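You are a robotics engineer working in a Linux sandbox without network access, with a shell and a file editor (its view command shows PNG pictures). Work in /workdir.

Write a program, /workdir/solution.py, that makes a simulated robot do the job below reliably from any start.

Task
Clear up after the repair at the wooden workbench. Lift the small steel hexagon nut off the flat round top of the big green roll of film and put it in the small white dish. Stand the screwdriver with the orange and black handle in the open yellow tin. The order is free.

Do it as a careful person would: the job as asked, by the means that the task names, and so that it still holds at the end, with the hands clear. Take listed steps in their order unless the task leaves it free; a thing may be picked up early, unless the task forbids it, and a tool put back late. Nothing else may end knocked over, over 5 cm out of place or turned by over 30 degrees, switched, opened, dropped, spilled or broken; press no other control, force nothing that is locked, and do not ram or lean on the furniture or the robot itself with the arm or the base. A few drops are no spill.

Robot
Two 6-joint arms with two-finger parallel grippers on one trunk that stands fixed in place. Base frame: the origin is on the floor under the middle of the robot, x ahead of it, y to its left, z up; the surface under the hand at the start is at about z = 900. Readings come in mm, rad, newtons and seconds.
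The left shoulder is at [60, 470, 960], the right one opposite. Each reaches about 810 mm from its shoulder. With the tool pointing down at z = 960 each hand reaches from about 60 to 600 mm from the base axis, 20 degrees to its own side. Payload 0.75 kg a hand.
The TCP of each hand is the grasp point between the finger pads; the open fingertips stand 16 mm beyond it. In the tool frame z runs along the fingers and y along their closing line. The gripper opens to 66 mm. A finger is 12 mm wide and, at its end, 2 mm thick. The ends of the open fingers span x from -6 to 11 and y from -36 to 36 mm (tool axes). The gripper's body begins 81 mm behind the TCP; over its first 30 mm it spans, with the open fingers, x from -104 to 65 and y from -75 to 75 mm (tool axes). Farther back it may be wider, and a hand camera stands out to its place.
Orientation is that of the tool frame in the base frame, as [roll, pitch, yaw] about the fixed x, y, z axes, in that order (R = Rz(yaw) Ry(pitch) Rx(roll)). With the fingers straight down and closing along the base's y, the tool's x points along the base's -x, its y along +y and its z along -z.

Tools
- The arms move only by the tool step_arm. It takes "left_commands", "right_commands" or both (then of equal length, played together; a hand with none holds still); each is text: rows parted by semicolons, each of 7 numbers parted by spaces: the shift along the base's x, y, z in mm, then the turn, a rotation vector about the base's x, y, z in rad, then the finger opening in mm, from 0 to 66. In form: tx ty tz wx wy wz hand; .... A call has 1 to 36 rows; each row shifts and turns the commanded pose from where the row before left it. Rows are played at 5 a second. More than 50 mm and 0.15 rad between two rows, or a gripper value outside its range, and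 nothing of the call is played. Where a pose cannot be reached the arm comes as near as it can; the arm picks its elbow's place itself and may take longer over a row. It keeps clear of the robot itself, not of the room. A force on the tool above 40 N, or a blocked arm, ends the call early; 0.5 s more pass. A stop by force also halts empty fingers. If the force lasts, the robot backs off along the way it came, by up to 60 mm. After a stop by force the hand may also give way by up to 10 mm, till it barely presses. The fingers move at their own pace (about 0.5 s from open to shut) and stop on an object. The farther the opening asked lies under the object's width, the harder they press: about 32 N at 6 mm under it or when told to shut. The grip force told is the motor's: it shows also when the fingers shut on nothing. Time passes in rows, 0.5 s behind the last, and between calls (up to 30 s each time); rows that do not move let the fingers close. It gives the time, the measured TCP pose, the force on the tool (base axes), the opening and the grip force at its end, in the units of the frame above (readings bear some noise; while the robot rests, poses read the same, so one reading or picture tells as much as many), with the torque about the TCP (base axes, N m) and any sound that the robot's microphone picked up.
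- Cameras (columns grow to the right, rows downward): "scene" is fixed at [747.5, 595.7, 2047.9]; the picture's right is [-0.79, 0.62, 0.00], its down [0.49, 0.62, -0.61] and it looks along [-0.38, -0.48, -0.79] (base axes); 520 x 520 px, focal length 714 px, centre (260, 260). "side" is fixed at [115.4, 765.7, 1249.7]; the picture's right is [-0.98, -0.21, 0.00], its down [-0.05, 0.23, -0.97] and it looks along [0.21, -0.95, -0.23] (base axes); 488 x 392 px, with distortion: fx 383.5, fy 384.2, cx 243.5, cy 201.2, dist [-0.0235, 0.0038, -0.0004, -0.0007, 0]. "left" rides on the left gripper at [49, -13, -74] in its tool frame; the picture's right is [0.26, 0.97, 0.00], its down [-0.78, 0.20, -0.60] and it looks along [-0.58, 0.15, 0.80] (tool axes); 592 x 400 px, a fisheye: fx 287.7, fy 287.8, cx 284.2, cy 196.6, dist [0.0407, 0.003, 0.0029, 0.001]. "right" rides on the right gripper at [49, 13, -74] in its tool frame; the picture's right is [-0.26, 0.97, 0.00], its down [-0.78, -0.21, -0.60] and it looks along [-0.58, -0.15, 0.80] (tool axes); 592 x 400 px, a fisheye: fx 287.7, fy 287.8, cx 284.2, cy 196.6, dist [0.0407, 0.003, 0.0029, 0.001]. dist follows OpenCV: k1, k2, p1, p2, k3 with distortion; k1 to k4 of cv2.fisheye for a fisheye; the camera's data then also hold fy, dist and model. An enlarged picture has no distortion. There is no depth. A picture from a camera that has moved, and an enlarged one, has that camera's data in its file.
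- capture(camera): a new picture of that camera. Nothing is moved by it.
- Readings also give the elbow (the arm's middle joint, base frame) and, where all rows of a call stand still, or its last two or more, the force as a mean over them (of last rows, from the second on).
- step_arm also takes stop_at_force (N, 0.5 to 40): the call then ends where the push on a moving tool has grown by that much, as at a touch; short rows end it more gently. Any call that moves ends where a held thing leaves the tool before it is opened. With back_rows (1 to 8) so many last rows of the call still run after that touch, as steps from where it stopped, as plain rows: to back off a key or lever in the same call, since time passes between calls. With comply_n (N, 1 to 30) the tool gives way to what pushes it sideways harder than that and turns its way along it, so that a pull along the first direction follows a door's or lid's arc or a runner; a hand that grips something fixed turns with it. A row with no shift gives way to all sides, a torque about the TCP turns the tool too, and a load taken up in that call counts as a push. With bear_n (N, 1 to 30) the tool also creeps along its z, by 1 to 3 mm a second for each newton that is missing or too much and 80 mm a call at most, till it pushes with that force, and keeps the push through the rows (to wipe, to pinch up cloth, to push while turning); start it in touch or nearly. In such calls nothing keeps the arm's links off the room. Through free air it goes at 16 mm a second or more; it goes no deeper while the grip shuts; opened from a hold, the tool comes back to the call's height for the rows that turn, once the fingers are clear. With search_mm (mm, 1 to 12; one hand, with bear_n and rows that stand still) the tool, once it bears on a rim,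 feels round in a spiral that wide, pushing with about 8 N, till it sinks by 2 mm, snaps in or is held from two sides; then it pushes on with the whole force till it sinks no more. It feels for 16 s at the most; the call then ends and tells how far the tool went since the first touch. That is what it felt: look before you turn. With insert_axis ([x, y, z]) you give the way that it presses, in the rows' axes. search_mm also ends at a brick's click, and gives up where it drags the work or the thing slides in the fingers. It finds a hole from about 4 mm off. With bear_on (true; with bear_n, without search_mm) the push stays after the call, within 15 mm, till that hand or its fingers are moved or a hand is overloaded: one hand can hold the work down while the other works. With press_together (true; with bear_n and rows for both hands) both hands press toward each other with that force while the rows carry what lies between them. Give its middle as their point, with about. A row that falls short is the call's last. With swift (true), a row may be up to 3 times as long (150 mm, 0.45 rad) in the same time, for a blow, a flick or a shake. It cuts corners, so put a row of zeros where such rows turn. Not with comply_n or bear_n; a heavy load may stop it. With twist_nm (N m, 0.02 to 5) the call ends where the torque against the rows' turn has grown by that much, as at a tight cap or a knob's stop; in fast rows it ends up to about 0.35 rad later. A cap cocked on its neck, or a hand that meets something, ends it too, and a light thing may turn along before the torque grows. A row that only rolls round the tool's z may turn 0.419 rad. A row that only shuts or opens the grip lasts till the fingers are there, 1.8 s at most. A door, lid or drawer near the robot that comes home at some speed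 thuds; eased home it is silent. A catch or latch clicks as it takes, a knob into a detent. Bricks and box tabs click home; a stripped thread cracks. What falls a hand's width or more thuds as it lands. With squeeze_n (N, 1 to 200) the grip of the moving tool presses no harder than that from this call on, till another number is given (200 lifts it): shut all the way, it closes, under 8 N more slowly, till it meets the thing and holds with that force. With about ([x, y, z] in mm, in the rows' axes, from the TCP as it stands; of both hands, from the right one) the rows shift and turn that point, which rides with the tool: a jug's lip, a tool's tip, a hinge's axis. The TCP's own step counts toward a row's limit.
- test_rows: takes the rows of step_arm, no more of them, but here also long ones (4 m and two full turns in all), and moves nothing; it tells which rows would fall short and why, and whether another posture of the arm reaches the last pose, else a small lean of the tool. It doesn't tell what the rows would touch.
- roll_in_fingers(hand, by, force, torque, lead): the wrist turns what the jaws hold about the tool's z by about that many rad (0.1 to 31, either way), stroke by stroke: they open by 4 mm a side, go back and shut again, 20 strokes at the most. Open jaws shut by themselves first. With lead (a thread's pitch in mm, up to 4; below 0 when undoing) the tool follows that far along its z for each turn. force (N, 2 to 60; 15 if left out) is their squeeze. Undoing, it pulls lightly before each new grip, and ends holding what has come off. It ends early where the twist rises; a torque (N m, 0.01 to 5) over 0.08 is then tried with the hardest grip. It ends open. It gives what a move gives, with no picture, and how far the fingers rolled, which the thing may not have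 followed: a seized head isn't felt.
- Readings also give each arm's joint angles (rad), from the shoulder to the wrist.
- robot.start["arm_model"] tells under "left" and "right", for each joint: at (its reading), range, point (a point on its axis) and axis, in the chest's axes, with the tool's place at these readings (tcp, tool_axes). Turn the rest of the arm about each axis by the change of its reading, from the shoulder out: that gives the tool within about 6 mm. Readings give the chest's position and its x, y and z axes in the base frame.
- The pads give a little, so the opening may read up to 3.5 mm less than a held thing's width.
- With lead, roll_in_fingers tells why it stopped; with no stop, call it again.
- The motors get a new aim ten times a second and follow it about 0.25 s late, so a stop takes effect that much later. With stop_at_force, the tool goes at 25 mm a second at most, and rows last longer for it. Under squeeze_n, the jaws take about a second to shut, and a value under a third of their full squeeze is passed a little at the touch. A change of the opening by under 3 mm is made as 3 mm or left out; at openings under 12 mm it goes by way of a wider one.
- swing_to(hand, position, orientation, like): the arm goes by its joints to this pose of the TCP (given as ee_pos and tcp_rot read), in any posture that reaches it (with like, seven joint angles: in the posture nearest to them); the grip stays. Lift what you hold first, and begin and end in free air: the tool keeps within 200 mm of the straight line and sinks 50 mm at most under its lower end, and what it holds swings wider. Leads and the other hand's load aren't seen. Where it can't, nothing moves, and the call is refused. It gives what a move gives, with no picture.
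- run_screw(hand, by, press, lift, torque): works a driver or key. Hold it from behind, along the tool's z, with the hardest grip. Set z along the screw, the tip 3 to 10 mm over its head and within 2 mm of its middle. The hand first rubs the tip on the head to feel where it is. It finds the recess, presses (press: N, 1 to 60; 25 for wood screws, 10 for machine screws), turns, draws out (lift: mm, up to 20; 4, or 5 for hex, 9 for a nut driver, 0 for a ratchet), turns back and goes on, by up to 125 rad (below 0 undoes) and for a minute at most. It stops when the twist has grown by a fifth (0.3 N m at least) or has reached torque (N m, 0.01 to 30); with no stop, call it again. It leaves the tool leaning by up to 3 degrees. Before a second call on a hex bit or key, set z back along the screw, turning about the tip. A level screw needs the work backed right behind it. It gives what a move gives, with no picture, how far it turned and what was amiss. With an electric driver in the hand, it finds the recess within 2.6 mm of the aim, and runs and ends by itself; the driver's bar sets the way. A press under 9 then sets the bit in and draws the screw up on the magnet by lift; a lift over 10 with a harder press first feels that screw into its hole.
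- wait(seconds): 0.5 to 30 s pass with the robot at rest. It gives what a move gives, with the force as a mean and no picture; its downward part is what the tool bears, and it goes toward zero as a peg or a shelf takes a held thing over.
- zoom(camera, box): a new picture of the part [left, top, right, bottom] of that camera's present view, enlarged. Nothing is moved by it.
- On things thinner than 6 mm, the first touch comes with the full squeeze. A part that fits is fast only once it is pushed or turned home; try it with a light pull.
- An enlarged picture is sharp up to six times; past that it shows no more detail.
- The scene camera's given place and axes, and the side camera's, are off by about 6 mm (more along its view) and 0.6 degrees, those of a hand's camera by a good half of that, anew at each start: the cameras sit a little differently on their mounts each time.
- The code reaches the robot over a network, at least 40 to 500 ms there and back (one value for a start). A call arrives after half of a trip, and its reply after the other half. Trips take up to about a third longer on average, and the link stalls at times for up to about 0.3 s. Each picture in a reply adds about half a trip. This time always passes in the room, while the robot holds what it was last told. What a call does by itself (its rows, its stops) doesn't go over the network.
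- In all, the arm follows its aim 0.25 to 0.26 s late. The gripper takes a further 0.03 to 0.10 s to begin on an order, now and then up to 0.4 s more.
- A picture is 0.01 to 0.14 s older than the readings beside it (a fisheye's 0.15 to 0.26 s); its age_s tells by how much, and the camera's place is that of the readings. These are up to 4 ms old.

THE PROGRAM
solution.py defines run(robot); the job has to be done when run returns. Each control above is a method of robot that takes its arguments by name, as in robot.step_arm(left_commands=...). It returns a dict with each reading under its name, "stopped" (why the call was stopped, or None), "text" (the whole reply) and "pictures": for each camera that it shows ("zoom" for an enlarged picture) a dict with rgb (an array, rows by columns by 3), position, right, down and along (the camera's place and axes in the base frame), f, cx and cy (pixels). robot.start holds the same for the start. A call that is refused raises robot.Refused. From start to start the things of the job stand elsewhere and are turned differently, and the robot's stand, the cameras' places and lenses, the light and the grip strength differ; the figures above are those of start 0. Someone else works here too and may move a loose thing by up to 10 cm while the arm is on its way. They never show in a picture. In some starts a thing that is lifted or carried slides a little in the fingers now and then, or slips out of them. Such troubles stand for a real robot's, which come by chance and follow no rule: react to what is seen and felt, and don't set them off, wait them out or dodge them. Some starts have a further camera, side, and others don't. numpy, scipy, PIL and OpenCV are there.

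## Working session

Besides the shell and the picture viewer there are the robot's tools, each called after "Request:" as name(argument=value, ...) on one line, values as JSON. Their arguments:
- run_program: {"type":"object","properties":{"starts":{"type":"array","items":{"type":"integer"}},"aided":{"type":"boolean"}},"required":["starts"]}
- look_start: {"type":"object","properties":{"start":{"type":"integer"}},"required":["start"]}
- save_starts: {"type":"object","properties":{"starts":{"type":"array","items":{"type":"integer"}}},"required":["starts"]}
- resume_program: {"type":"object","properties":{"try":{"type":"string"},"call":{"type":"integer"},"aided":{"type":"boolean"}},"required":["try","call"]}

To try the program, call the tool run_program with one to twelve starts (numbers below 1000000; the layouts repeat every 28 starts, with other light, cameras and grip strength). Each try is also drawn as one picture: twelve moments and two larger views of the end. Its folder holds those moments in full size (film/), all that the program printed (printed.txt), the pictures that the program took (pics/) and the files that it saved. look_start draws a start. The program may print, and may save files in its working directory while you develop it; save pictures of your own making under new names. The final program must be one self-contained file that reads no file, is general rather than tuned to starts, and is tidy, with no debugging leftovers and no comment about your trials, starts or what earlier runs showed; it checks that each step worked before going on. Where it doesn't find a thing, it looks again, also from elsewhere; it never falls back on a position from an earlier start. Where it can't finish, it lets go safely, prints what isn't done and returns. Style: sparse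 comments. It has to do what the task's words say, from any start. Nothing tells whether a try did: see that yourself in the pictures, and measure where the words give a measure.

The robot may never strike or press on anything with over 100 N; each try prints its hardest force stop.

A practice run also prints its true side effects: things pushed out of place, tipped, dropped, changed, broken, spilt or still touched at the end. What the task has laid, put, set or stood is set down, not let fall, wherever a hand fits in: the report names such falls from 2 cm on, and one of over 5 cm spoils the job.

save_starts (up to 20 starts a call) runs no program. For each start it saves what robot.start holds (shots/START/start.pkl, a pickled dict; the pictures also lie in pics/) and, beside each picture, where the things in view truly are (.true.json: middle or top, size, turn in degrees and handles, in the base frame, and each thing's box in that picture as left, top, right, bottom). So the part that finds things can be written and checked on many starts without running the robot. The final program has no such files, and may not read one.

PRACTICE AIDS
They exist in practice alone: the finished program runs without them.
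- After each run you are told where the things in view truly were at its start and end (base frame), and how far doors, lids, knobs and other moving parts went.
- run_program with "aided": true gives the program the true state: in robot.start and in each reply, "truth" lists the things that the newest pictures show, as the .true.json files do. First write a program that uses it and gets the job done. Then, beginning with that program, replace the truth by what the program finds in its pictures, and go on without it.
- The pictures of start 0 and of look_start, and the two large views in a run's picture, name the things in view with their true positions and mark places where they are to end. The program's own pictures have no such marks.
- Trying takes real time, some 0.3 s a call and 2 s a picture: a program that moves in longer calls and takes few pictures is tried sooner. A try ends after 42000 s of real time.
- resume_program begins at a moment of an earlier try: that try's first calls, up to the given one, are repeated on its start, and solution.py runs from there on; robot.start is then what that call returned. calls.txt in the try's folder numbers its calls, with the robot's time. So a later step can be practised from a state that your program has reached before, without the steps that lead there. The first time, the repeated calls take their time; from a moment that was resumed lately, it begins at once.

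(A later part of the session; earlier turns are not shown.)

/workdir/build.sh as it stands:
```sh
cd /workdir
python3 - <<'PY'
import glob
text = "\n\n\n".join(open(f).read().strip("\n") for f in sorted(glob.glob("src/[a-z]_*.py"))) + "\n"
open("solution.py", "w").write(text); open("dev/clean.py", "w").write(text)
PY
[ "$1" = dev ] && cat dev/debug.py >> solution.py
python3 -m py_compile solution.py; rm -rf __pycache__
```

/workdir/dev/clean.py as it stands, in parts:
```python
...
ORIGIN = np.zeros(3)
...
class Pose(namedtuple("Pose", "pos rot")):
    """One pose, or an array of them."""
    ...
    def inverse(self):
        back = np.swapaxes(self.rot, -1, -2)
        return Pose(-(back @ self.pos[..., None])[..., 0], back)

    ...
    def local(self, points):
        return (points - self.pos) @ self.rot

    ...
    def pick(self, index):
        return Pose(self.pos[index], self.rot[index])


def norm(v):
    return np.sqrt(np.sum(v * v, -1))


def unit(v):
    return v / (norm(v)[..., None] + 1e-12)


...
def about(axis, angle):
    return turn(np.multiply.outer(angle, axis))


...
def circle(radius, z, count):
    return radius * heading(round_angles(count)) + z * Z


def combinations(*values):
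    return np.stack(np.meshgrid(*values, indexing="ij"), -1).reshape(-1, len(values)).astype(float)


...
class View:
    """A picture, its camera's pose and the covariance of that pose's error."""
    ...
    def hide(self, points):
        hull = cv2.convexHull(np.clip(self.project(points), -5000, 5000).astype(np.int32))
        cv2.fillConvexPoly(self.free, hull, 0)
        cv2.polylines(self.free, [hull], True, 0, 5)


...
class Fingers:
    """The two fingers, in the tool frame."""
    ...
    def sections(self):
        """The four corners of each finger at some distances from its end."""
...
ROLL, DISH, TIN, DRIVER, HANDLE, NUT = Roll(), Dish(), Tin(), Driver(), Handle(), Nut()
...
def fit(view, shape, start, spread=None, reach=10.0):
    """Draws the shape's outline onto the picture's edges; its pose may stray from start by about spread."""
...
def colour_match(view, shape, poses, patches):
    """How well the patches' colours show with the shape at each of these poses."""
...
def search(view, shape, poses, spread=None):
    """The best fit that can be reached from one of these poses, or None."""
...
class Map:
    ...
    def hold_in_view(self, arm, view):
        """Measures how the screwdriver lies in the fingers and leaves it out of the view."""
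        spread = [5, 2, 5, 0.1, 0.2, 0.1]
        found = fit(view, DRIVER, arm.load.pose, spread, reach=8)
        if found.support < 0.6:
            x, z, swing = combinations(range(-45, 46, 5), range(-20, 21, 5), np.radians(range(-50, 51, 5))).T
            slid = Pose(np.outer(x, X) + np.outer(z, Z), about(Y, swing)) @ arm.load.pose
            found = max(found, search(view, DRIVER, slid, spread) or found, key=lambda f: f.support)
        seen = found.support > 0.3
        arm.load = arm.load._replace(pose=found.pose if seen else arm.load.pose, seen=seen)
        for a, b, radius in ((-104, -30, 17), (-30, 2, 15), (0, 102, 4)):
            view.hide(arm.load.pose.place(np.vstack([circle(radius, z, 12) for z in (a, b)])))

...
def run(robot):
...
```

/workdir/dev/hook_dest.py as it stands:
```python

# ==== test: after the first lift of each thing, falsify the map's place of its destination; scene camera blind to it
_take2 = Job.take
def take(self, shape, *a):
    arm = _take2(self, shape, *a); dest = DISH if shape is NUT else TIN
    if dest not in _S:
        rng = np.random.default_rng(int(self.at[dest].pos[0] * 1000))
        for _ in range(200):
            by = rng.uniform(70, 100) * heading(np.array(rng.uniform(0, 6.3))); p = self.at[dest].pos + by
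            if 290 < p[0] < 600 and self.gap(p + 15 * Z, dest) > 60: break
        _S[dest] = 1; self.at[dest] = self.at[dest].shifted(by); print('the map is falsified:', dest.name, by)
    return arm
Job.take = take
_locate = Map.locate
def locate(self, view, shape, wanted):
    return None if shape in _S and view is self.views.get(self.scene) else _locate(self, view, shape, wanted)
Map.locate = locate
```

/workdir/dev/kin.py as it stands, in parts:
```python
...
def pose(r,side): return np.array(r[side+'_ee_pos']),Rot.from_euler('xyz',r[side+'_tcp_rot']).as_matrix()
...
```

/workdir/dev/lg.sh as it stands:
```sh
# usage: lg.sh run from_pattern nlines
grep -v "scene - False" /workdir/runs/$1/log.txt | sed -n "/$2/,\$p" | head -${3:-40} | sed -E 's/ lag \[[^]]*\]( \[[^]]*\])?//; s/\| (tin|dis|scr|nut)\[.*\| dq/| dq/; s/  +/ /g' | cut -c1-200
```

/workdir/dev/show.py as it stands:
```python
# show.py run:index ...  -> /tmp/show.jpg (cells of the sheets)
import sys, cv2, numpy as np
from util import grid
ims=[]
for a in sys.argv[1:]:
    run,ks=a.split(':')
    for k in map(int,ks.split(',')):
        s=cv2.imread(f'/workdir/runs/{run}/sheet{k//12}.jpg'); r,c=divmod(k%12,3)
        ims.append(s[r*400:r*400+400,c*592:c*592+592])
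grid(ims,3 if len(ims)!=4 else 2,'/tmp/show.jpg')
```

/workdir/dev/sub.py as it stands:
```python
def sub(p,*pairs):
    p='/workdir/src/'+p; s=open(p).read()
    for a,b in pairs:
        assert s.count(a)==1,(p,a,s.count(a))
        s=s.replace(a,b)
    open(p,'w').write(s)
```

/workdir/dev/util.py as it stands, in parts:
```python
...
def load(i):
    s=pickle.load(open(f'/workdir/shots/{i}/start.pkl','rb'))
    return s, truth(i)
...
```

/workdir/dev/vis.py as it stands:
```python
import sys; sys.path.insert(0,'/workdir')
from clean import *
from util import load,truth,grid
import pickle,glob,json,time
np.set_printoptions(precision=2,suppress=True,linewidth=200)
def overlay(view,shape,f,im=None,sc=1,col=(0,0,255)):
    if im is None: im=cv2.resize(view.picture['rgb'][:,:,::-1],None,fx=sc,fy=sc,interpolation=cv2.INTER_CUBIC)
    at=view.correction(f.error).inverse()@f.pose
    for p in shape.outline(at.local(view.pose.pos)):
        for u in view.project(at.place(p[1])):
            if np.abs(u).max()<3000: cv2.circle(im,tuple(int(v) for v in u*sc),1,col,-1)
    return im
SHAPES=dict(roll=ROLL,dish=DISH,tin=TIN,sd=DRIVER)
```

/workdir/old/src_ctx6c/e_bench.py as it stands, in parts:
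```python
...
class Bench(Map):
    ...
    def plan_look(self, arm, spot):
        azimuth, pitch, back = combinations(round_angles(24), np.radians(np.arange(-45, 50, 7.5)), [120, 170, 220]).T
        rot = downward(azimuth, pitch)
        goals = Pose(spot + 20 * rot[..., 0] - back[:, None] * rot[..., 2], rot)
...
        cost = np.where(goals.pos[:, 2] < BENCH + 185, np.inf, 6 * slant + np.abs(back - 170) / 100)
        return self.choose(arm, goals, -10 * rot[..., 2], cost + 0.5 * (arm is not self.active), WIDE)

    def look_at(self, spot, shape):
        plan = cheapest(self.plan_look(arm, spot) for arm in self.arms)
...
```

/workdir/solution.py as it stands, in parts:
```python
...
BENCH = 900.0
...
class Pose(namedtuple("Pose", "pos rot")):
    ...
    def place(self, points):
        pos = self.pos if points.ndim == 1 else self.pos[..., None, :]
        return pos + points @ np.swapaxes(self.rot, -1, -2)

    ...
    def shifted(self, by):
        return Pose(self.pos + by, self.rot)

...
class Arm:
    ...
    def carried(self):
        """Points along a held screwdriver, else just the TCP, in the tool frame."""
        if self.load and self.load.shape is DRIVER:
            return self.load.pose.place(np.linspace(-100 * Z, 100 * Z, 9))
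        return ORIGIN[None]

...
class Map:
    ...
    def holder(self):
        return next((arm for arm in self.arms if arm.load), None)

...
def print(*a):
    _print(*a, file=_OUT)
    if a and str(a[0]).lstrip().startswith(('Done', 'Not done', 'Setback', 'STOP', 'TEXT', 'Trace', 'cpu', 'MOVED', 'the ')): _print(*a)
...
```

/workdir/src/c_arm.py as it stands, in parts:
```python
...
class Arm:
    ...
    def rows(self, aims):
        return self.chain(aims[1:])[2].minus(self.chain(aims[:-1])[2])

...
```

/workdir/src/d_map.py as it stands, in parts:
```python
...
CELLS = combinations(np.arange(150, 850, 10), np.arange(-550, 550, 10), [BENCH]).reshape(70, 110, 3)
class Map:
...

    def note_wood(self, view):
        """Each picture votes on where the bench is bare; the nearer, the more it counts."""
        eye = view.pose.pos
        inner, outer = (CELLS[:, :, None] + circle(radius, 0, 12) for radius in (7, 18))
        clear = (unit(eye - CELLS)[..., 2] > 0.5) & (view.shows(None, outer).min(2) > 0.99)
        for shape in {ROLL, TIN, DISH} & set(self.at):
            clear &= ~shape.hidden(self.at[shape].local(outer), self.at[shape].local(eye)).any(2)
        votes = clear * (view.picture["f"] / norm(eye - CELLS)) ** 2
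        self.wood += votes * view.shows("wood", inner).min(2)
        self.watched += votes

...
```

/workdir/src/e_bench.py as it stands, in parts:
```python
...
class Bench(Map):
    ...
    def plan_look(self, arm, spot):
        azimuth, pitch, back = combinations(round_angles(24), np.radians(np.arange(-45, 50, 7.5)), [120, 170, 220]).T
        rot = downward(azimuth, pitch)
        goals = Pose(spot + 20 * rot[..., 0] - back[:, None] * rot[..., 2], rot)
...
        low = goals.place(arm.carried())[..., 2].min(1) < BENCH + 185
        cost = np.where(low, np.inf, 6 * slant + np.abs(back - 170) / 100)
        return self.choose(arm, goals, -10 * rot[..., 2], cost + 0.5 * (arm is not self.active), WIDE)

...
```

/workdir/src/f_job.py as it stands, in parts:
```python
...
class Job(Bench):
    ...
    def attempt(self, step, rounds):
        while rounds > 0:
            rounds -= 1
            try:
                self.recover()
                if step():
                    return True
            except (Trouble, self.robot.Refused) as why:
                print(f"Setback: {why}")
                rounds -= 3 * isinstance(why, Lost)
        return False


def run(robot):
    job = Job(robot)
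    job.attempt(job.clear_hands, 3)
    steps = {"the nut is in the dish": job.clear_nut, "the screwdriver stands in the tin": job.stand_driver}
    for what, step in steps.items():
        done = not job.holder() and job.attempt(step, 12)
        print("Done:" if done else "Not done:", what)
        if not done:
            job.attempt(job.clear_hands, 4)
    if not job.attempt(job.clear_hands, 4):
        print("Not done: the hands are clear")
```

```bash
cd /workdir/dev && python3 - <<'EOF'
from sub import sub
sub('e_bench.py',
('''        low = goals.place(arm.carried())[..., 2].min(1) < BENCH + 185
        cost = np.where(low, np.inf, 6 * slant + np.abs(back - 170) / 100)
''','''        cost = np.where(goals.pos[:, 2] < BENCH + 185, np.inf, 6 * slant + np.abs(back - 170) / 100)
        overhang = np.maximum(BENCH + 185 - goals.place(arm.carried())[..., 2].min(1), 0)
        goals, cost = goals.shifted(np.outer(overhang, Z)), cost + overhang / 50
'''))
sub('f_job.py',
("                rounds -= 3 * isinstance(why, Lost)","                rounds -= 5 * isinstance(why, Lost)"),
('''    job.attempt(job.clear_hands, 3)
    steps = {"the nut is in the dish": job.clear_nut, "the screwdriver stands in the tin": job.stand_driver}
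    for what, step in steps.items():
        done = not job.holder() and job.attempt(step, 12)
        print("Done:" if done else "Not done:", what)
        if not done:
            job.attempt(job.clear_hands, 4)
    if not job.attempt(job.clear_hands, 4):
        print("Not done: the hands are clear")''','''    undone = {"the nut is in the dish": job.clear_nut, "the screwdriver stands in the tin": job.stand_driver}
    for what in 2 * list(undone):
        if what in undone:
            job.attempt(job.clear_hands, 4)
            if not job.holder() and job.attempt(undone[what], 12):
                print("Done:", what)
                del undone[what]
    if not job.attempt(job.clear_hands, 4):
        print("Not done: the hands are clear")
    for what in undone:
        print("Not done:", what)'''))
EOF
cd ..; sh build.sh dev && cat dev/hook_dest.py >> solution.py
```

```text
(no output)
```

Request:
run_program(starts=[6,12,22,24], aided=true)

```text
start 6: the program ran to its end; ended at 418 s after 188 calls; force stops 0; side effects: none; picture: runs/029_start6/film.png
truly, at the start (base frame, mm): nut middle [535.0, 174.0, 1034.0], turned -90.0 degrees; oven dish top [344.0, 151.0, 904.0], turned 47.0 degrees; cross screwdriver middle [598.0, -21.0, 915.0], turned 27.0 degrees; tea tin middle [392.0, -176.0, 952.0], turned -11.0 degrees; scrubbing brush middle [417.0, -650.0, 942.0], turned 0.0 degrees; hex key middle [500.0, -306.0, 902.0], turned -70.0 degrees; rubber mallet middle [500.0, -456.0, 929.0], turned 0.0 degrees
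truly, at the end (base frame, mm): nut middle [341.0, 155.0, 908.0], turned -89.0 degrees; oven dish top [344.0, 151.0, 904.0], turned 47.0 degrees; cross screwdriver middle [392.0, -197.0, 990.0], turned 97.0 degrees; tea tin middle [392.0, -177.0, 952.0], turned -11.0 degrees; scrubbing brush middle [417.0, -650.0, 942.0], turned 0.0 degrees; hex key middle [500.0, -306.0, 902.0], turned -70.0 degrees; rubber mallet middle [500.0, -456.0, 929.0], turned 0.0 degrees; drying dish middle [344.0, 151.0, 915.0], turned 47.0 degrees
the map is falsified: dish [32.3 81.1  0. ]
     MOVED dish [377.4 228.1 900. ] -> [342. 143. 900.]
Setback: the dish isn't where it was
Done: the nut is in the dish
the map is falsified: tin [72.6 19.1  0. ]
     MOVED tin [ 464.4 -161.5  900. ] -> [ 391. -172.  900.]
Setback: the tin has been moved
     MOVED screwdriver [597.4 -20.  915.4] -> [640.6  38.1 915.5]
Setback: the screwdriver has been moved
Setback: the screwdriver isn't to be seen
Done: the screwdriver stands in the tin
cpu 15 clock 417.8

start 12: the program ran to its end; ended at 167 s after 104 calls; force stops 0; side effects: none; picture: runs/029_start12/film.png
truly, at the start (base frame, mm): nut middle [433.0, 180.0, 1034.0], turned -90.0 degrees; oven dish top [294.0, 160.0, 904.0], turned -103.0 degrees; cross screwdriver middle [312.0, -9.0, 915.0], turned -101.0 degrees; tea tin middle [501.0, -229.0, 952.0], turned 103.0 degrees; drying dish middle [294.0, 160.0, 915.0], turned -103.0 degrees; rubber mallet middle [398.0, -450.0, 929.0], turned 0.0 degrees; hex key middle [398.0, -300.0, 902.0], turned -70.0 degrees; scrubbing brush middle [367.0, -700.0, 942.0], turned 0.0 degrees; film roll middle [498.0, 180.0, 965.0], turned -90.0 degrees; seal jaw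 middle [598.0, -420.0, 920.0], turned -96.0 degrees; pull wheel middle [650.0, -590.0, 930.0], turned -96.0 degrees
truly, at the end (base frame, mm): nut middle [293.0, 158.0, 908.0], turned -106.0 degrees; oven dish top [294.0, 160.0, 904.0], turned -103.0 degrees; cross screwdriver middle [500.0, -216.0, 994.0], turned -91.0 degrees; tea tin middle [501.0, -229.0, 952.0], turned 103.0 degrees; rubber mallet middle [398.0, -450.0, 929.0], turned 0.0 degrees; hex key middle [398.0, -300.0, 902.0], turned -70.0 degrees; scrubbing brush middle [367.0, -700.0, 942.0], turned 0.0 degrees; seal jaw middle [598.0, -420.0, 920.0], turned -96.0 degrees; drying dish middle [294.0, 160.0, 915.0], turned -103.0 degrees; film roll middle [498.0, 180.0, 965.0], turned -90.0 degrees; pull wheel middle [650.0, -590.0, 930.0], turned -96.0 degrees
the map is falsified: dish [-24.5  72.    0. ]
     MOVED dish [274.3 232.6 900. ] -> [293. 164. 900.]
Setback: the dish isn't where it was
Done: the nut is in the dish
the map is falsified: tin [ -9.3 -92.2   0. ]
     MOVED tin [ 493.  -323.1  900. ] -> [ 503. -242.  900.]
Setback: the tin isn't where it was
Done: the screwdriver stands in the tin
cpu 10 clock 166.7

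start 22: the program ran to its end; ended at 109 s after 91 calls; force stops 0; side effects: none; picture: runs/029_start22/film.png
truly, at the start (base frame, mm): nut middle [485.0, 41.0, 1034.0], turned -90.0 degrees; oven dish top [318.0, 156.0, 904.0], turned 127.0 degrees; cross screwdriver middle [332.0, -96.0, 915.0], turned -7.0 degrees; tea tin middle [533.0, -263.0, 952.0], turned 128.0 degrees; drying dish middle [318.0, 156.0, 915.0], turned 127.0 degrees; film roll middle [550.0, 41.0, 965.0], turned -90.0 degrees
truly, at the end (base frame, mm): nut middle [321.0, 158.0, 908.0], turned -105.0 degrees; oven dish top [318.0, 156.0, 904.0], turned 127.0 degrees; cross screwdriver middle [541.0, -253.0, 994.0], turned -124.0 degrees; tea tin middle [533.0, -264.0, 952.0], turned 128.0 degrees; hex key middle [450.0, -439.0, 902.0], turned -70.0 degrees; rubber mallet middle [450.0, -589.0, 929.0], turned 0.0 degrees; scrubbing brush middle [366.0, -800.0, 942.0], turned 0.0 degrees; drying dish middle [318.0, 156.0, 915.0], turned 127.0 degrees; seal jaw middle [650.0, -559.0, 920.0], turned -96.0 degrees
the map is falsified: dish [-23.3  74.9   0. ]
     MOVED dish [299.5 229.2 900. ] -> [328. 157. 900.]
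Setback: the dish isn't where it was
Done: the nut is in the dish
the map is falsified: tin [ 75.  -43.9   0. ]
     MOVED tin [ 611.2 -307.6  900. ] -> [ 531. -284.  900.]
Setback: the tin has been moved
Done: the screwdriver stands in the tin
cpu 7 clock 109.1

start 24: the program ran to its end; ended at 105 s after 83 calls; force stops 0; side effects: none; picture: runs/029_start24/film.png
truly, at the start (base frame, mm): nut middle [535.0, 75.0, 1034.0], turned -90.0 degrees; oven dish top [344.0, 65.0, 904.0], turned -91.0 degrees; cross screwdriver middle [544.0, -74.0, 915.0], turned 4.0 degrees; tea tin middle [385.0, -198.0, 952.0], turned -160.0 degrees; drying dish middle [344.0, 65.0, 915.0], turned -91.0 degrees; film roll middle [600.0, 75.0, 965.0], turned -90.0 degrees
truly, at the end (base frame, mm): nut middle [342.0, 68.0, 908.0], turned -102.0 degrees; oven dish top [344.0, 65.0, 904.0], turned -91.0 degrees; cross screwdriver middle [383.0, -184.0, 994.0], turned -92.0 degrees; tea tin middle [385.0, -197.0, 952.0], turned -161.0 degrees; hex key middle [500.0, -405.0, 902.0], turned -70.0 degrees; rubber mallet middle [500.0, -555.0, 929.0], turned 0.0 degrees
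the map is falsified: dish [-70.8  10.3   0. ]
     MOVED dish [273.1  74.4 900. ] -> [328.  52. 900.]
Setback: the dish has been moved
Done: the nut is in the dish
the map is falsified: tin [79.4 43.8  0. ]
     MOVED tin [ 464.4 -157.1  900. ] -> [ 377. -179.  900.]
Setback: the tin has been moved
Done: the screwdriver stands in the tin
cpu 6 clock 104.5
```

```bash
cd /workdir; sh dev/lg.sh 029_start6 "falsified: tin" 75 | sed -E 's/\| dq \[[^]]*\]//; s/fing [0-9./]* //; s/ left \[[^]]*\]//' | cut -c1-125 | grep -v "swing"
```

```text
the map is falsified: tin [72.6 19.1 0. ]
[100.2] #32 right - False | scre 0.71/0.81 film 0.94/0.12  tcp [ 517.6 -75.6 1009.1]
 load s [ -6.7 -0.6 -58.3] axis [-89. -2. 45.] err [-0.8 -3.5 -0.9]
 MOVED tin [ 464.4 -161.5 900. ] -> [ 391. -172. 900.]
[107.5] #34 right tin True | scre 0.57/0.84 film 0.97/0.50 tin 0.82/0.81  tcp [ 464.1 -222.8 1194.3]
 load s [ -7. -0.5 -58.7] axis [-89. -2. 46.] err [-2.3 1.4 2.4]
Setback: the tin has been moved
[107.5] #35 right - False | scre 0.60/0.86 film 0.94/0.43 tin 0.81/0.81  tcp [ 463.9 -222.8 1194.3]
 load s [-24.5 -1.7 -74. ] axis [-27. -1. 96.] err [ 2.3 53.6 48.1]
lay down
[117.2] #37 right - False | scre 0.65/0.86 film 0.89/0.12  tcp [ 513.5 -75.9 1012.1]
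 load s [-24.7 -2. -72.9] axis [-28. -2. 96.] err [-29.4 -13.8 -63.2]
[120.1] move by [ 23.9 19.5 -62.4] x1 w 32.9
[120.1] #38 right - False | scre 0.64/0.86 film 1.00/0.06  tcp [534.9 -55.4 948.7]
 load s [-24.5 -1.9 -72.5] axis [-29. -2. 96.] err [-28.8 -13.5 -62.3]
[123.6] move by [ 12.6 6.5 -26.6] x2 w 32.9
[126.0] grip 59 -> 58.9
[128.6] move by [-32. -26.5 88.6] x1 w 58.9
[129.9] grip 66 -> 66.0
[129.9] #39 scene tin False | film 0.96/1.00 scre 0.97/0.85 | tin[ 0.4 -2.2] dis[-3.9 -3.6] nut[-3.8 -3.4] scr[-2.1 -3.2]
[136.5] #40 right tin True | tin 1.00/1.00  tcp [ 395.1 -223.5 1177.2]
 standing False ['0.00/1.00', '0.00/1.00'] 
[136.5] #41 scene screwdriver True | film 0.96/1.00 scre 0.96/1.00 | tin[ 0.1 -2.1] dis[-3.8 -3.4] nut[-3.8 -3.2] scr[-2.2 -3
[140.3] #42 right screwdriver True | film 0.93/0.18 tin 0.90/0.88 dish 0.98/1.00 scre 0.99/0.97  tcp [ 536. -125.4 1115.1]
take screwdriver right cost 0.9 z [ 34. 25. -91.] x [-82. -39. -42.] rel [ -8. -0.6 -58. ]
[142.3] grip 58 -> 58.0
[149.4] #44 right screwdriver True | film 0.81/0.24 scre 0.82/1.00  tcp [ 513. -72.1 1011.9]
[152.9] move by [ 22.7 17.8 -61.1] x1 w 58.0
 MOVED screwdriver [597.4 -20. 915.4] -> [640.6 38.1 915.5]
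[152.9] #46 right screwdriver True | film 0.68/0.20 scre 0.61/1.00  tcp [530.8 -54.5 947.8]
Setback: the screwdriver has been moved
[156.6] move by [-19.2 -17.1 66.4] x1 w 58.0
[157.9] grip 66 -> 66.0
[157.9] #47 scene tin False | film 0.96/1.00 scre 0.72/1.00 | tin[-0.1 -3.2] dis[-2.3 -2.7] nut[-2.6 -2.5] scr[-2.7 -1.5]
[164.3] #48 right tin True | tin 1.00/1.00  tcp [ 395.7 -223.4 1174.2]
 standing False ['0.00/1.00'] 
[164.3] #49 scene screwdriver True | film 0.96/1.00 scre 0.73/1.00 | tin[ 0.4 -3.1] dis[-2.1 -2.5] nut[-2.3 -2.3] scr[-2.3 -1
[179.4] #50 left screwdriver False | film 0.88/0.69 tin 0.95/1.00 dish 0.80/0.19 scre 0.31/1.00  tcp [ 578.2 159.2 1100.7]
[182.1] #51 left screwdriver False | film 0.91/0.68 tin 0.89/0.57 scre 0.27/0.53  tcp [ 554.4 196.4 1097.9]
[197.7] #52 right screwdriver True | film 0.93/0.09 tin 0.92/0.39 dish 0.98/1.00 scre 0.96/0.47  tcp [ 540.5 -184.5 1086.9]
[212.9] #53 left screwdriver False | film 0.93/0.68 tin 0.96/1.00 dish 1.00/0.20 scre 0.32/1.00  tcp [ 576.4 157.5 1099.2]
[216.7] #54 left screwdriver False | film 1.00/0.28 dish 0.96/1.00 scre 0.12/0.90  tcp [ 404. 154.5 1120.5]
[220.1] #55 left screwdriver False | film 0.97/0.48 tin 0.83/0.13 dish 1.00/0.61 scre 0.33/0.75  tcp [ 550.1 345.6 1115.6]
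[224.4] #56 left screwdriver True | tin 1.00/0.17 dish 0.98/1.00 scre 0.89/0.50  tcp [ 399.9 37.7 1083.1]
[227.6] #57 left screwdriver False | film 0.87/0.68 tin 0.96/1.00 dish 0.92/0.22 scre 0.28/1.00  tcp [ 574.8 159.3 1101.4]
[243.4] #58 right screwdriver True | tin 0.98/0.50 scre 0.94/0.16  tcp [ 553.5 -327.8 1109.8]
[259.0] #59 left screwdriver False | film 0.93/0.67 tin 0.98/1.00 dish 0.82/0.20 scre 0.32/1.00  tcp [ 576.2 159.6 1098.8]
[262.8] #60 left screwdriver False | dish 1.00/0.46 scre 0.30/0.37  tcp [ 393.5 334.6 1121.7]
[275.4] #61 right screwdriver False | scre 0.27/0.80  tcp [ 407.8 -319. 1119.6]
Setback: the screwdriver isn't to be seen
[275.4] #62 scene tin False | film 0.96/1.00 scre 0.73/1.00 | tin[-1.4 -3.2] dis[-2.5 -1.9] nut[-3.1 -1.9] scr[-3.5 -0.8]
```

```bash
cd /workdir
cd dev && python3 show.py 029_start6:32,34,35,37,50,52
```

```text
(no output)
```

View /tmp/show.jpg

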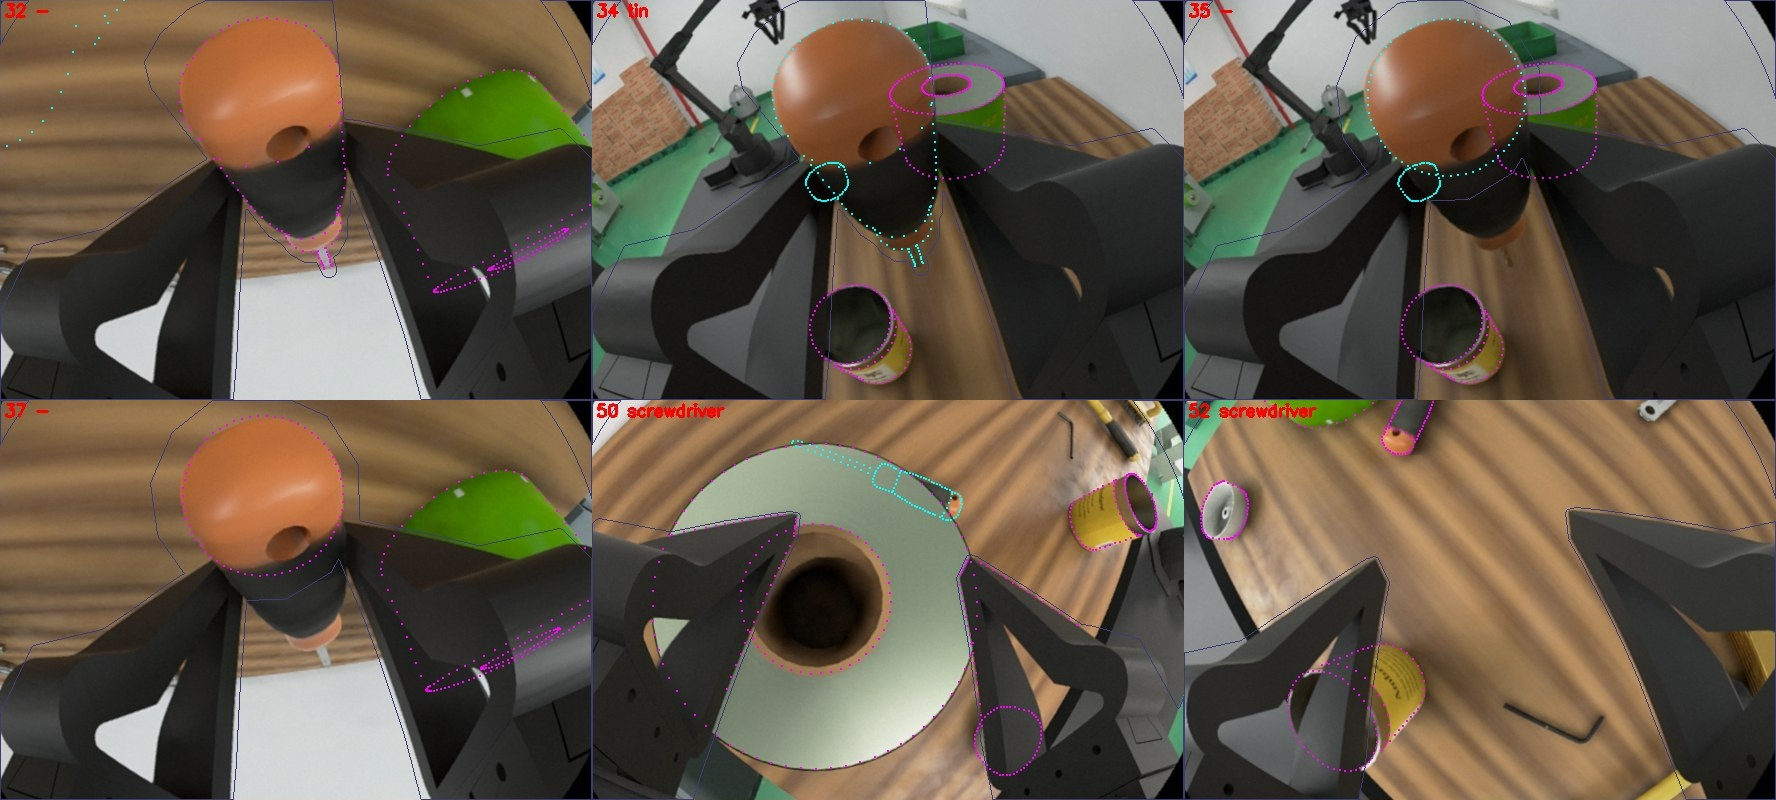

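```bash
cd /workdir/dev && python3 - <<'EOF'
from sub import sub
sub('d_map.py',
('''        for shape in {ROLL, TIN, DISH} & set(self.at):
            clear &= ~shape.hidden(self.at[shape].local(outer), self.at[shape].local(eye)).any(2)
        votes = clear * (view.picture["f"] / norm(eye - CELLS)) ** 2
''','''        votes = (clear & ~self.screened(outer, eye).any(2)) * (view.picture["f"] / norm(eye - CELLS)) ** 2
'''),
('''    def note_wood(self, view):
''','''    def screened(self, points, eye):
        """Whether one of the round things stands between these points and the eye."""
        hidden = np.zeros((points - eye).shape[:-1], bool)
        for shape in {ROLL, TIN, DISH} & set(self.at):
            hidden |= shape.hidden(self.at[shape].local(points), self.at[shape].local(eye))
        return hidden

    def note_wood(self, view):
'''))
sub('e_bench.py',
('''        slant = 1 - unit((goals @ arm.mount).pos - spot)[:, 2]
        cost = np.where(goals.pos[:, 2] < BENCH + 185, np.inf, 6 * slant + np.abs(back - 170) / 100)
''','''        eyes = (goals @ arm.mount).pos
        slant, hidden = 1 - unit(eyes - spot)[:, 2], self.screened(spot + circle(25, 0, 8), eyes[:, None]).mean(1)
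        cost = np.where(goals.pos[:, 2] < BENCH + 185, np.inf, 6 * slant + 12 * hidden + np.abs(back - 170) / 100)
'''))
EOF
cd .. && sh build.sh dev && cd dev && cat > t_hold.py <<'EOF'
# in-hand fit: tracked vs searched, with simulated slides
from t_sets import *
from multiprocessing import Pool
spread=[5,2,5,.1,.2,.1]
def one(run):
    L=pickle.load(open(f'{run}/log.pkl','rb')); rows=[]; rng=np.random.default_rng(1); good=None
    for k,e in enumerate(L):
        if e['side']=='scene' or not e['load'] or e['load'][0]!='screwdriver':
            if e['side']!='scene': good=None
            continue
        v=View(e['picture'],Pose(*e['mount']))
        for f in Fingers(e['width']).sections():
            for j in range(len(f)-1): v.hide(f[j:j+2].reshape(-1,3))
        p=good or Pose(*e['load'][1]); t=fit(v,DRIVER,p,spread,reach=8); good=t.pose
        for n in range(4):
            st=t.pose if n==0 else Pose(rng.uniform(-22,22)*t.pose.rot[:,2]+rng.uniform(-4,4)*Z,about(Y,np.array(rng.uniform(-.35,.35))))@t.pose
            a=fit(v,DRIVER,st,spread,reach=8)
            x,z,sw=combinations(range(-45,46,5),range(-20,21,5),np.radians(range(-50,51,5))).T
            slid=Pose(np.outer(x,X)+np.outer(z,Z),about(Y,sw))@st
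            side=lambda P: norm(unit(P.inverse().place(v.pose.pos)+95*Z)[...,:2])
            b=search(v,DRIVER,slid,spread); c=search(v,DRIVER,slid.pick(side(slid)>.4),spread)
            err=lambda f: norm(f.pose.place(102*Z)-t.pose.place(102*Z))
            rows.append([n,t.support,side(t.pose),*sum([[f.support,err(f),side(f.pose),colour_match(v,DRIVER,f.pose.pick(None),DRIVER.patches)[0]] if f else [0,999,0,0] for f in (a,b,c)],[]),norm(t.pose.place(102*Z)-p.place(102*Z)),k])
    return [(run.split('/')[-1],r) for r in rows]
if __name__=='__main__':
    runs=sorted(sum([glob.glob('../runs/'+a) for a in sys.argv[1:]],[]))
    with Pool(4) as p: R=sum(p.map(one,runs),[])
    pickle.dump(R,open('/tmp/hold.pkl','wb')); print(len(R))
EOF
nproc; time OMP_NUM_THREADS=1 python3 t_hold.py '023*' '024*' '025*' '027*' '028*' '029*'
cat > t_hold2.py <<'EOF'
import pickle,numpy as np
np.set_printoptions(precision=2,suppress=True,linewidth=200)
R=pickle.load(open('/tmp/hold.pkl','rb')); A=np.array([r for _,r in R]); n0=A[:,0]==0
print('true support pct',np.percentile(A[n0,1],[0,2,10,50]),'side',np.percentile(A[n0,2],[0,2,10,50]),'match',np.percentile(A[n0,6],[0,2,10,50]))
print('real changes of tip >6mm:',[(R[i][0],int(A[i,-1]),round(A[i,-2])) for i in np.flatnonzero(n0&(A[:,-2]>8))])
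a,b,c=A[:,3:7],A[:,7:11],A[:,11:15]
for name,s in (('all',b),('not end-on',c)):
  for thr in (.6,.7,1):
    for margin in (0,.05,.1,.15):
        for minside in (0,.35):
            use=(a[:,0]<thr)&(s[:,0]>a[:,0]+margin)&(s[:,2]>minside); e=np.where(use,s[:,1],a[:,1])
            if name=='all' or minside: print(name,thr,margin,minside,'| no slide >8mm',(e[n0]>8).sum(),'of',n0.sum(),'| slide >8',(e[~n0]>8).sum(),'>20',(e[~n0]>20).sum(),'of',(~n0).sum())
EOF
python3 t_hold2.py
```

```text
2
1232
true support pct [0.37 0.47 0.56 0.67] side [0.31 0.49 0.68 0.93] match [0.   0.06 0.09 0.21]
real changes of tip >6mm: [('023_start11', 50, 8), ('023_start25', 30, 13), ('023_start25', 44, 8), ('023_start64', 47, 9), ('023_start92', 38, 8), ('023_start92', 68, 10), ('024_start22', 46, 9), ('025_start104', 30, 9), ('025_start109', 28, 15), ('025_start111', 40, 14), ('027_start112', 38, 9), ('027_start116', 47, 69), ('027_start119', 36, 9), ('027_start120', 46, 9), ('027_start120', 74, 9), ('027_start123', 36, 12), ('028_start0', 30, 8), ('028_start14', 36, 9), ('028_start2', 47, 10), ('029_start22', 32, 9)]
all 0.6 0 0 | no slide >8mm 9 of 308 | slide >8 262 >20 124 of 924
all 0.6 0 0.35 | no slide >8mm 8 of 308 | slide >8 262 >20 121 of 924
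all 0.6 0.05 0 | no slide >8mm 5 of 308 | slide >8 261 >20 115 of 924
all 0.6 0.05 0.35 | no slide >8mm 5 of 308 | slide >8 261 >20 113 of 924
all 0.6 0.1 0 | no slide >8mm 2 of 308 | slide >8 257 >20 114 of 924
all 0.6 0.1 0.35 | no slide >8mm 2 of 308 | slide >8 259 >20 114 of 924
all 0.6 0.15 0 | no slide >8mm 1 of 308 | slide >8 265 >20 116 of 924
all 0.6 0.15 0.35 | no slide >8mm 1 of 308 | slide >8 267 >20 116 of 924
all 0.7 0 0 | no slide >8mm 12 of 308 | slide >8 258 >20 115 of 924
all 0.7 0 0.35 | no slide >8mm 11 of 308 | slide >8 258 >20 112 of 924
all 0.7 0.05 0 | no slide >8mm 6 of 308 | slide >8 258 >20 107 of 924
all 0.7 0.05 0.35 | no slide >8mm 6 of 308 | slide >8 258 >20 105 of 924
all 0.7 0.1 0 | no slide >8mm 2 of 308 | slide >8 254 >20 108 of 924
all 0.7 0.1 0.35 | no slide >8mm 2 of 308 | slide >8 256 >20 108 of 924
all 0.7 0.15 0 | no slide >8mm 1 of 308 | slide >8 262 >20 110 of 924
all 0.7 0.15 0.35 | no slide >8mm 1 of 308 | slide >8 264 >20 110 of 924
all 1 0 0 | no slide >8mm 16 of 308 | slide >8 256 >20 113 of 924
all 1 0 0.35 | no slide >8mm 15 of 308 | slide >8 256 >20 110 of 924
all 1 0.05 0 | no slide >8mm 7 of 308 | slide >8 252 >20 104 of 924
all 1 0.05 0.35 | no slide >8mm 7 of 308 | slide >8 252 >20 102 of 924
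all 1 0.1 0 | no slide >8mm 2 of 308 | slide >8 248 >20 106 of 924
all 1 0.1 0.35 | no slide >8mm 2 of 308 | slide >8 250 >20 106 of 924
all 1 0.15 0 | no slide >8mm 1 of 308 | slide >8 258 >20 108 of 924
all 1 0.15 0.35 | no slide >8mm 1 of 308 | slide >8 260 >20 108 of 924
not end-on 0.6 0 0.35 | no slide >8mm 8 of 308 | slide >8 261 >20 120 of 924
not end-on 0.6 0.05 0.35 | no slide >8mm 5 of 308 | slide >8 260 >20 112 of 924
not end-on 0.6 0.1 0.35 | no slide >8mm 2 of 308 | slide >8 258 >20 113 of 924
not end-on 0.6 0.15 0.35 | no slide >8mm 1 of 308 | slide >8 266 >20 115 of 924
not end-on 0.7 0 0.35 | no slide >8mm 10 of 308 | slide >8 257 >20 111 of 924
not end-on 0.7 0.05 0.35 | no slide >8mm 6 of 308 | slide >8 257 >20 104 of 924
not end-on 0.7 0.1 0.35 | no slide >8mm 2 of 308 | slide >8 255 >20 107 of 924
not end-on 0.7 0.15 0.35 | no slide >8mm 1 of 308 | slide >8 263 >20 109 of 924
not end-on 1 0 0.35 | no slide >8mm 14 of 308 | slide >8 255 >20 109 of 924
not end-on 1 0.05 0.35 | no slide >8mm 7 of 308 | slide >8 251 >20 101 of 924
not end-on 1 0.1 0.35 | no slide >8mm 2 of 308 | slide >8 249 >20 105 of 924
not end-on 1 0.15 0.35 | no slide >8mm 1 of 308 | slide >8 259 >20 107 of 924
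real	1m54.997s
user	3m44.976s
sys	0m1.741s
```

```bash
cd /workdir && grep -B1 "load s" runs/027_start116/log.txt | grep -v "^--" | sed -E 's/\| (fil|tin|dis|scr|nut)\[.*//' | cut -c1-110; python3 - <<'EOF'
import glob,re,numpy as np
# change of the in-hand pose between successive looks of one hold
out=[]
for f in sorted(glob.glob('/workdir/runs/0[12]*/log.txt')):
    if int(f.split('/')[-2][:3])<19: continue
    prev=None
    for l in open(f):
        if l.startswith('take'): prev=None
        m=re.search(r'load s \[(.*?)\] axis \[(.*?)\]',l)
        if m:
            s=np.array(m[1].split(),float); a=np.array(m[2].split(),float); ang=np.degrees(np.arctan2(a[2],-a[0]))
            if prev is not None and (np.abs(s-prev[0]).max()>2.5 or abs(ang-prev[1])>3.5): out.append((f.split('/')[-2],(s-prev[0]).round(1).tolist(),round(ang-prev[1]),round(s[2])))
            prev=s,ang
for o in out: print(o)
EOF
```

```text
[111.8] #36 right - False | scre 0.56/0.86 tin 0.95/0.21 
     load s [ -6.7  -0.2 -52.6] axis [-100.    1.   -5.] err 
[137.2] #47 right - False | scre 0.48/0.80 tin 0.89/0.10 
     load s [ -3.1   0.5 -58.3] axis [-96.  -1.  27.] err 
[142.9] #49 right tin True | scre 0.69/0.80 film 0.93/0.10 tin 0.92/0.59 
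     load s [ -3.3   1.3 -59.1] axis [-97.   1.  25.] err 
[144.7] #51 right tin True | scre 0.67/0.80 film 0.93/0.10 tin 0.96/0.56 
     load s [ -3.1   1.2 -59. ] axis [-97.   2.  25.] err 
[147.2] #53 right tin True | scre 0.73/0.80 film 0.88/0.11 tin 0.90/0.53 
     load s [ -3.1   1.2 -59.1] axis [-97.   2.  25.] err 
[149.8] #55 right tin True | scre 0.68/0.80 film 0.61/0.20 tin 0.89/0.42 
     load s [ -2.9   1.2 -59.1] axis [-97.   1.  26.] err 
('019_start10', [-3.4, 0.0, -0.1], 1, 61)
('019_start10', [-2.6, 0.2, -0.3], 2, 61)
('020_start17', [1.3, 0.5, 1.2], 4, -72)
('021_start64', [5.2, 2.8, -0.3], 4, 89)
('021_start64', [-6.2, -3.0, -1.9], -4, 85)
('021_start64', [0.1, -0.2, 6.2], 0, 92)
('021_start64', [6.4, 2.8, -1.2], 4, 90)
('021_start92', [-3.4, -1.0, -0.4], 1, 61)
('021_start92', [-3.8, -0.6, -0.4], 3, 61)
('022_start36', [-2.8, -0.8, 0.6], 1, 58)
('022_start36', [-2.9, -1.8, -1.1], 3, 57)
('022_start36', [-2.7, -0.9, -0.4], 2, 55)
('022_start36', [-2.8, -0.7, -1.2], 2, 54)
('022_start36', [-3.0, -0.8, -0.5], 2, 53)
('022_start36', [-3.4, -1.1, -0.2], 2, 56)
('022_start64', [-2.7, -0.7, -1.3], 3, 50)
('022_start64', [-3.3, -1.3, -0.6], 3, 54)
('022_start64', [-3.0, -0.9, -0.4], 2, 54)
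('022_start64', [-3.2, -1.0, -0.4], 3, 55)
('022_start64', [-3.0, -1.1, -0.3], 2, 54)
('022_start64', [-2.6, -0.9, -0.4], 2, 54)
('022_start64', [-6.2, -1.7, 0.5], 8, 58)
('022_start64', [2.8, 0.7, 0.4], -5, 58)
('022_start64', [-6.2, -1.6, -0.4], 9, 58)
('022_start64', [1.1, -0.2, -0.5], -4, 58)
('022_start64', [-3.8, -1.8, -0.7], 5, 58)
('022_start92', [-1.2, 0.3, -0.8], 5, -59)
('023_start36', [-4.2, -1.2, -0.6], 3, 56)
('023_start36', [-3.8, -1.2, -1.6], 3, 54)
('023_start64', [-3.2, -1.5, -0.7], 3, 52)
('023_start92', [-3.0, -0.7, -0.8], 2, 55)
('023_start92', [1.8, 0.7, -1.2], 4, -57)
('025_start104', [-5.3, 2.6, -0.6], 4, 58)
('025_start104', [-3.7, 1.5, -1.0], 3, 57)
('025_start108', [-1.0, 0.4, -9.9], 3, -66)
('025_start111', [-0.3, 0.1, -0.6], 5, -53)
('027_start114', [0.9, -1.0, -9.7], 6, -68)
('027_start114', [-2.7, -0.6, -3.8], -1, -71)
('027_start118', [1.8, 0.1, 3.0], 1, -58)
('027_start120', [-3.6, -0.3, -0.2], 2, 55)
('027_start120', [-3.2, -0.7, -0.6], 2, 54)
('028_start2', [0.2, -0.1, -0.3], 4, -56)
('028_start9', [2.6, 0.1, 1.1], 2, -55)
('029_start6', [-17.5, -1.2, -15.3], 47, -74)
```

```bash
cd /workdir/dev && cat > t_hold.py <<'EOF'
# in-hand fit: tracked vs restarts, with simulated slides
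from t_sets import *
from multiprocessing import Pool
spread=[5,2,5,.1,.2,.1]
def one(run):
    L=pickle.load(open(f'{run}/log.pkl','rb')); rows=[]; rng=np.random.default_rng(1)
    for k,e in enumerate(L):
        if e['side']=='scene' or not e['load'] or e['load'][0]!='screwdriver' or run.endswith('029_start6') and k in range(36,40): continue
        v=View(e['picture'],Pose(*e['mount']))
        for f in Fingers(e['width']).sections():
            for j in range(len(f)-1): v.hide(f[j:j+2].reshape(-1,3))
        t=Pose(*e['load'][1])
        for _ in range(2): t=fit(v,DRIVER,t,spread,reach=8).pose
        for n in range(3):
            s,a=[(0,0),(14,.1),(25,.3)][n]
            st=Pose(rng.choice([-1,1])*rng.uniform(.5,1)*s*t.rot[:,2],about(Y,np.array(rng.uniform(-a,a))))@t
            F=[fit(v,DRIVER,st,spread,reach=8)]
            F+=[fit(v,DRIVER,Pose(d*st.rot[:,2],about(Y,np.array(w)))@st,spread,reach=8) for d,w in ((-12,0.),(12,0.),(-24,0.),(24,0.),(0,-.25),(0,.25))]
            x,z,sw=combinations(range(-45,46,5),range(-20,21,5),np.radians(range(-50,51,5))).T
            F.append(search(v,DRIVER,Pose(np.outer(x,X)+np.outer(z,Z),about(Y,sw))@st,spread) or F[0])
            F+=[fit(v,DRIVER,f.pose,spread,reach=8) for f in F]
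            tip=lambda p:p.place(102*Z)
            rows.append((run.split('/')[-1],k,n,t.inverse().pos[2],[(f.support,norm(tip(f.pose)-tip(t)),norm(tip(f.pose)-tip(st))) for f in F]))
    return rows
if __name__=='__main__':
    runs=sorted(sum([glob.glob('../runs/'+a) for a in sys.argv[1:]],[]))
    with Pool(2) as p: R=sum(p.map(one,runs),[])
    pickle.dump(R,open('/tmp/hold.pkl','wb')); print(len(R))
EOF
time OMP_NUM_THREADS=1 python3 t_hold.py '023*' '024*' '025*' '027*' '028*' '029*'
cat > t_hold2.py <<'EOF'
import pickle,numpy as np
R=pickle.load(open('/tmp/hold.pkl','rb')); A=np.array([r[4] for r in R]); n=np.array([r[2] for r in R]); h=np.array([r[3]<0 for r in R])
def rep(name,idx,c0,c1):
    B=A[:,idx]; pen=c0*(np.arange(len(idx))>0)+c1*B[...,2]
    e=B[np.arange(len(B)),np.argmax(B[...,0]-pen,1),1]
    print(f'{name:22s} {c0} {c1} ',' | '.join(f'>6:{(e[h&(n==k)]>6).sum():3d} >15:{(e[h&(n==k)]>15).sum():3d}' for k in range(3)),' shaft',[(int((e[~h&(n==k)]>15).sum())) for k in range(3)])
print((h&(n==0)).sum(),(~h&(n==0)).sum())
rep('tracked',[0],0,0); rep('twice',[8],0,0)
for name,idx in (('search',[0,7]),('+-12',[0,1,2]),('+-12,24',[0,1,2,3,4]),('all',range(8)),('twice +-12,24',[8,9,10,11,12]),('twice all',range(8,16))):
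    for c0,c1 in ((.1,0),(.02,.002),(0,.003)): rep(name,list(idx),c0,c1)
EOF
python3 t_hold2.py
```

```text
918
291 15
tracked                0 0  >6:  0 >15:  0 | >6: 98 >15: 61 | >6:216 >15:156  shaft [0, 3, 12]
twice                  0 0  >6:  0 >15:  0 | >6: 66 >15: 55 | >6:141 >15:121  shaft [0, 5, 12]
search                 0.1 0  >6:  0 >15:  0 | >6: 58 >15: 37 | >6:117 >15: 78  shaft [0, 2, 6]
search                 0.02 0.002  >6:  5 >15:  1 | >6: 57 >15: 36 | >6:109 >15: 76  shaft [0, 2, 5]
search                 0 0.003  >6:  6 >15:  1 | >6: 59 >15: 34 | >6:111 >15: 75  shaft [0, 2, 5]
+-12                   0.1 0  >6:  0 >15:  0 | >6: 21 >15: 11 | >6: 58 >15: 39  shaft [0, 0, 3]
+-12                   0.02 0.002  >6:  1 >15:  0 | >6:  6 >15:  2 | >6: 44 >15: 29  shaft [0, 0, 3]
+-12                   0 0.003  >6:  2 >15:  0 | >6:  5 >15:  2 | >6: 42 >15: 25  shaft [0, 0, 2]
+-12,24                0.1 0  >6:  0 >15:  0 | >6: 23 >15: 11 | >6: 38 >15: 25  shaft [0, 0, 0]
+-12,24                0.02 0.002  >6:  4 >15:  1 | >6:  8 >15:  2 | >6: 20 >15: 15  shaft [0, 0, 0]
+-12,24                0 0.003  >6:  3 >15:  0 | >6:  8 >15:  2 | >6: 18 >15: 13  shaft [0, 0, 0]
all                    0.1 0  >6:  0 >15:  0 | >6: 23 >15: 12 | >6: 37 >15: 21  shaft [0, 1, 3]
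all                    0.02 0.002  >6:  7 >15:  2 | >6: 10 >15:  2 | >6: 22 >15: 13  shaft [0, 1, 2]
all                    0 0.003  >6:  5 >15:  1 | >6: 13 >15:  2 | >6: 22 >15: 11  shaft [0, 0, 1]
twice +-12,24          0.1 0  >6:  1 >15:  1 | >6: 21 >15: 13 | >6: 32 >15: 22  shaft [0, 1, 2]
twice +-12,24          0.02 0.002  >6:  3 >15:  2 | >6:  7 >15:  3 | >6: 15 >15:  9  shaft [0, 1, 1]
twice +-12,24          0 0.003  >6:  4 >15:  2 | >6:  7 >15:  3 | >6: 16 >15: 11  shaft [0, 1, 1]
twice all              0.1 0  >6:  1 >15:  1 | >6: 21 >15: 13 | >6: 33 >15: 22  shaft [0, 2, 4]
twice all              0.02 0.002  >6:  5 >15:  2 | >6: 10 >15:  3 | >6: 17 >15:  8  shaft [0, 2, 2]
twice all              0 0.003  >6:  5 >15:  2 | >6: 10 >15:  3 | >6: 19 >15: 10  shaft [0, 2, 2]
real	2m20.608s
user	4m34.350s
sys	0m1.792s
```

```bash
cd /workdir/dev && python3 - <<'EOF'
from sub import sub
sub('d_map.py',
('''        spread = [5, 2, 5, 0.1, 0.2, 0.1]
        found = fit(view, DRIVER, arm.load.pose, spread, reach=8)
        if found.support < 0.6:
            x, z, swing = combinations(range(-45, 46, 5), range(-20, 21, 5), np.radians(range(-50, 51, 5))).T
            slid = Pose(np.outer(x, X) + np.outer(z, Z), about(Y, swing)) @ arm.load.pose
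            found = max(found, search(view, DRIVER, slid, spread) or found, key=lambda f: f.support)
        seen = found.support > 0.3
        arm.load = arm.load._replace(pose=found.pose if seen else arm.load.pose, seen=seen)
''','''        last, tip = arm.load.pose, DRIVER.half * Z
        starts = [last.shifted(slide * last.rot[:, 2]) for slide in (0, -12, 12, -24, 24)]
        starts += [Pose(ORIGIN, about(Y, swing)) @ last for swing in (-0.3, 0.3, -0.6, 0.6)]
        fits = [fit(view, DRIVER, start, [5, 2, 5, 0.1, 0.2, 0.1], reach=8) for start in starts]
        found = max(fits, key=lambda f: f.support - min(0.003 * norm(f.pose.place(tip) - last.place(tip)), 0.2))
        seen = found.support > 0.3
        arm.load = arm.load._replace(pose=found.pose if seen else last, seen=seen)
'''))
EOF
cd ..; sh build.sh dev; awk 'length>120{print FILENAME": "FNR": "length}' dev/clean.py; cp -r src old/src_ctx6d
```

```text
(no output)
```

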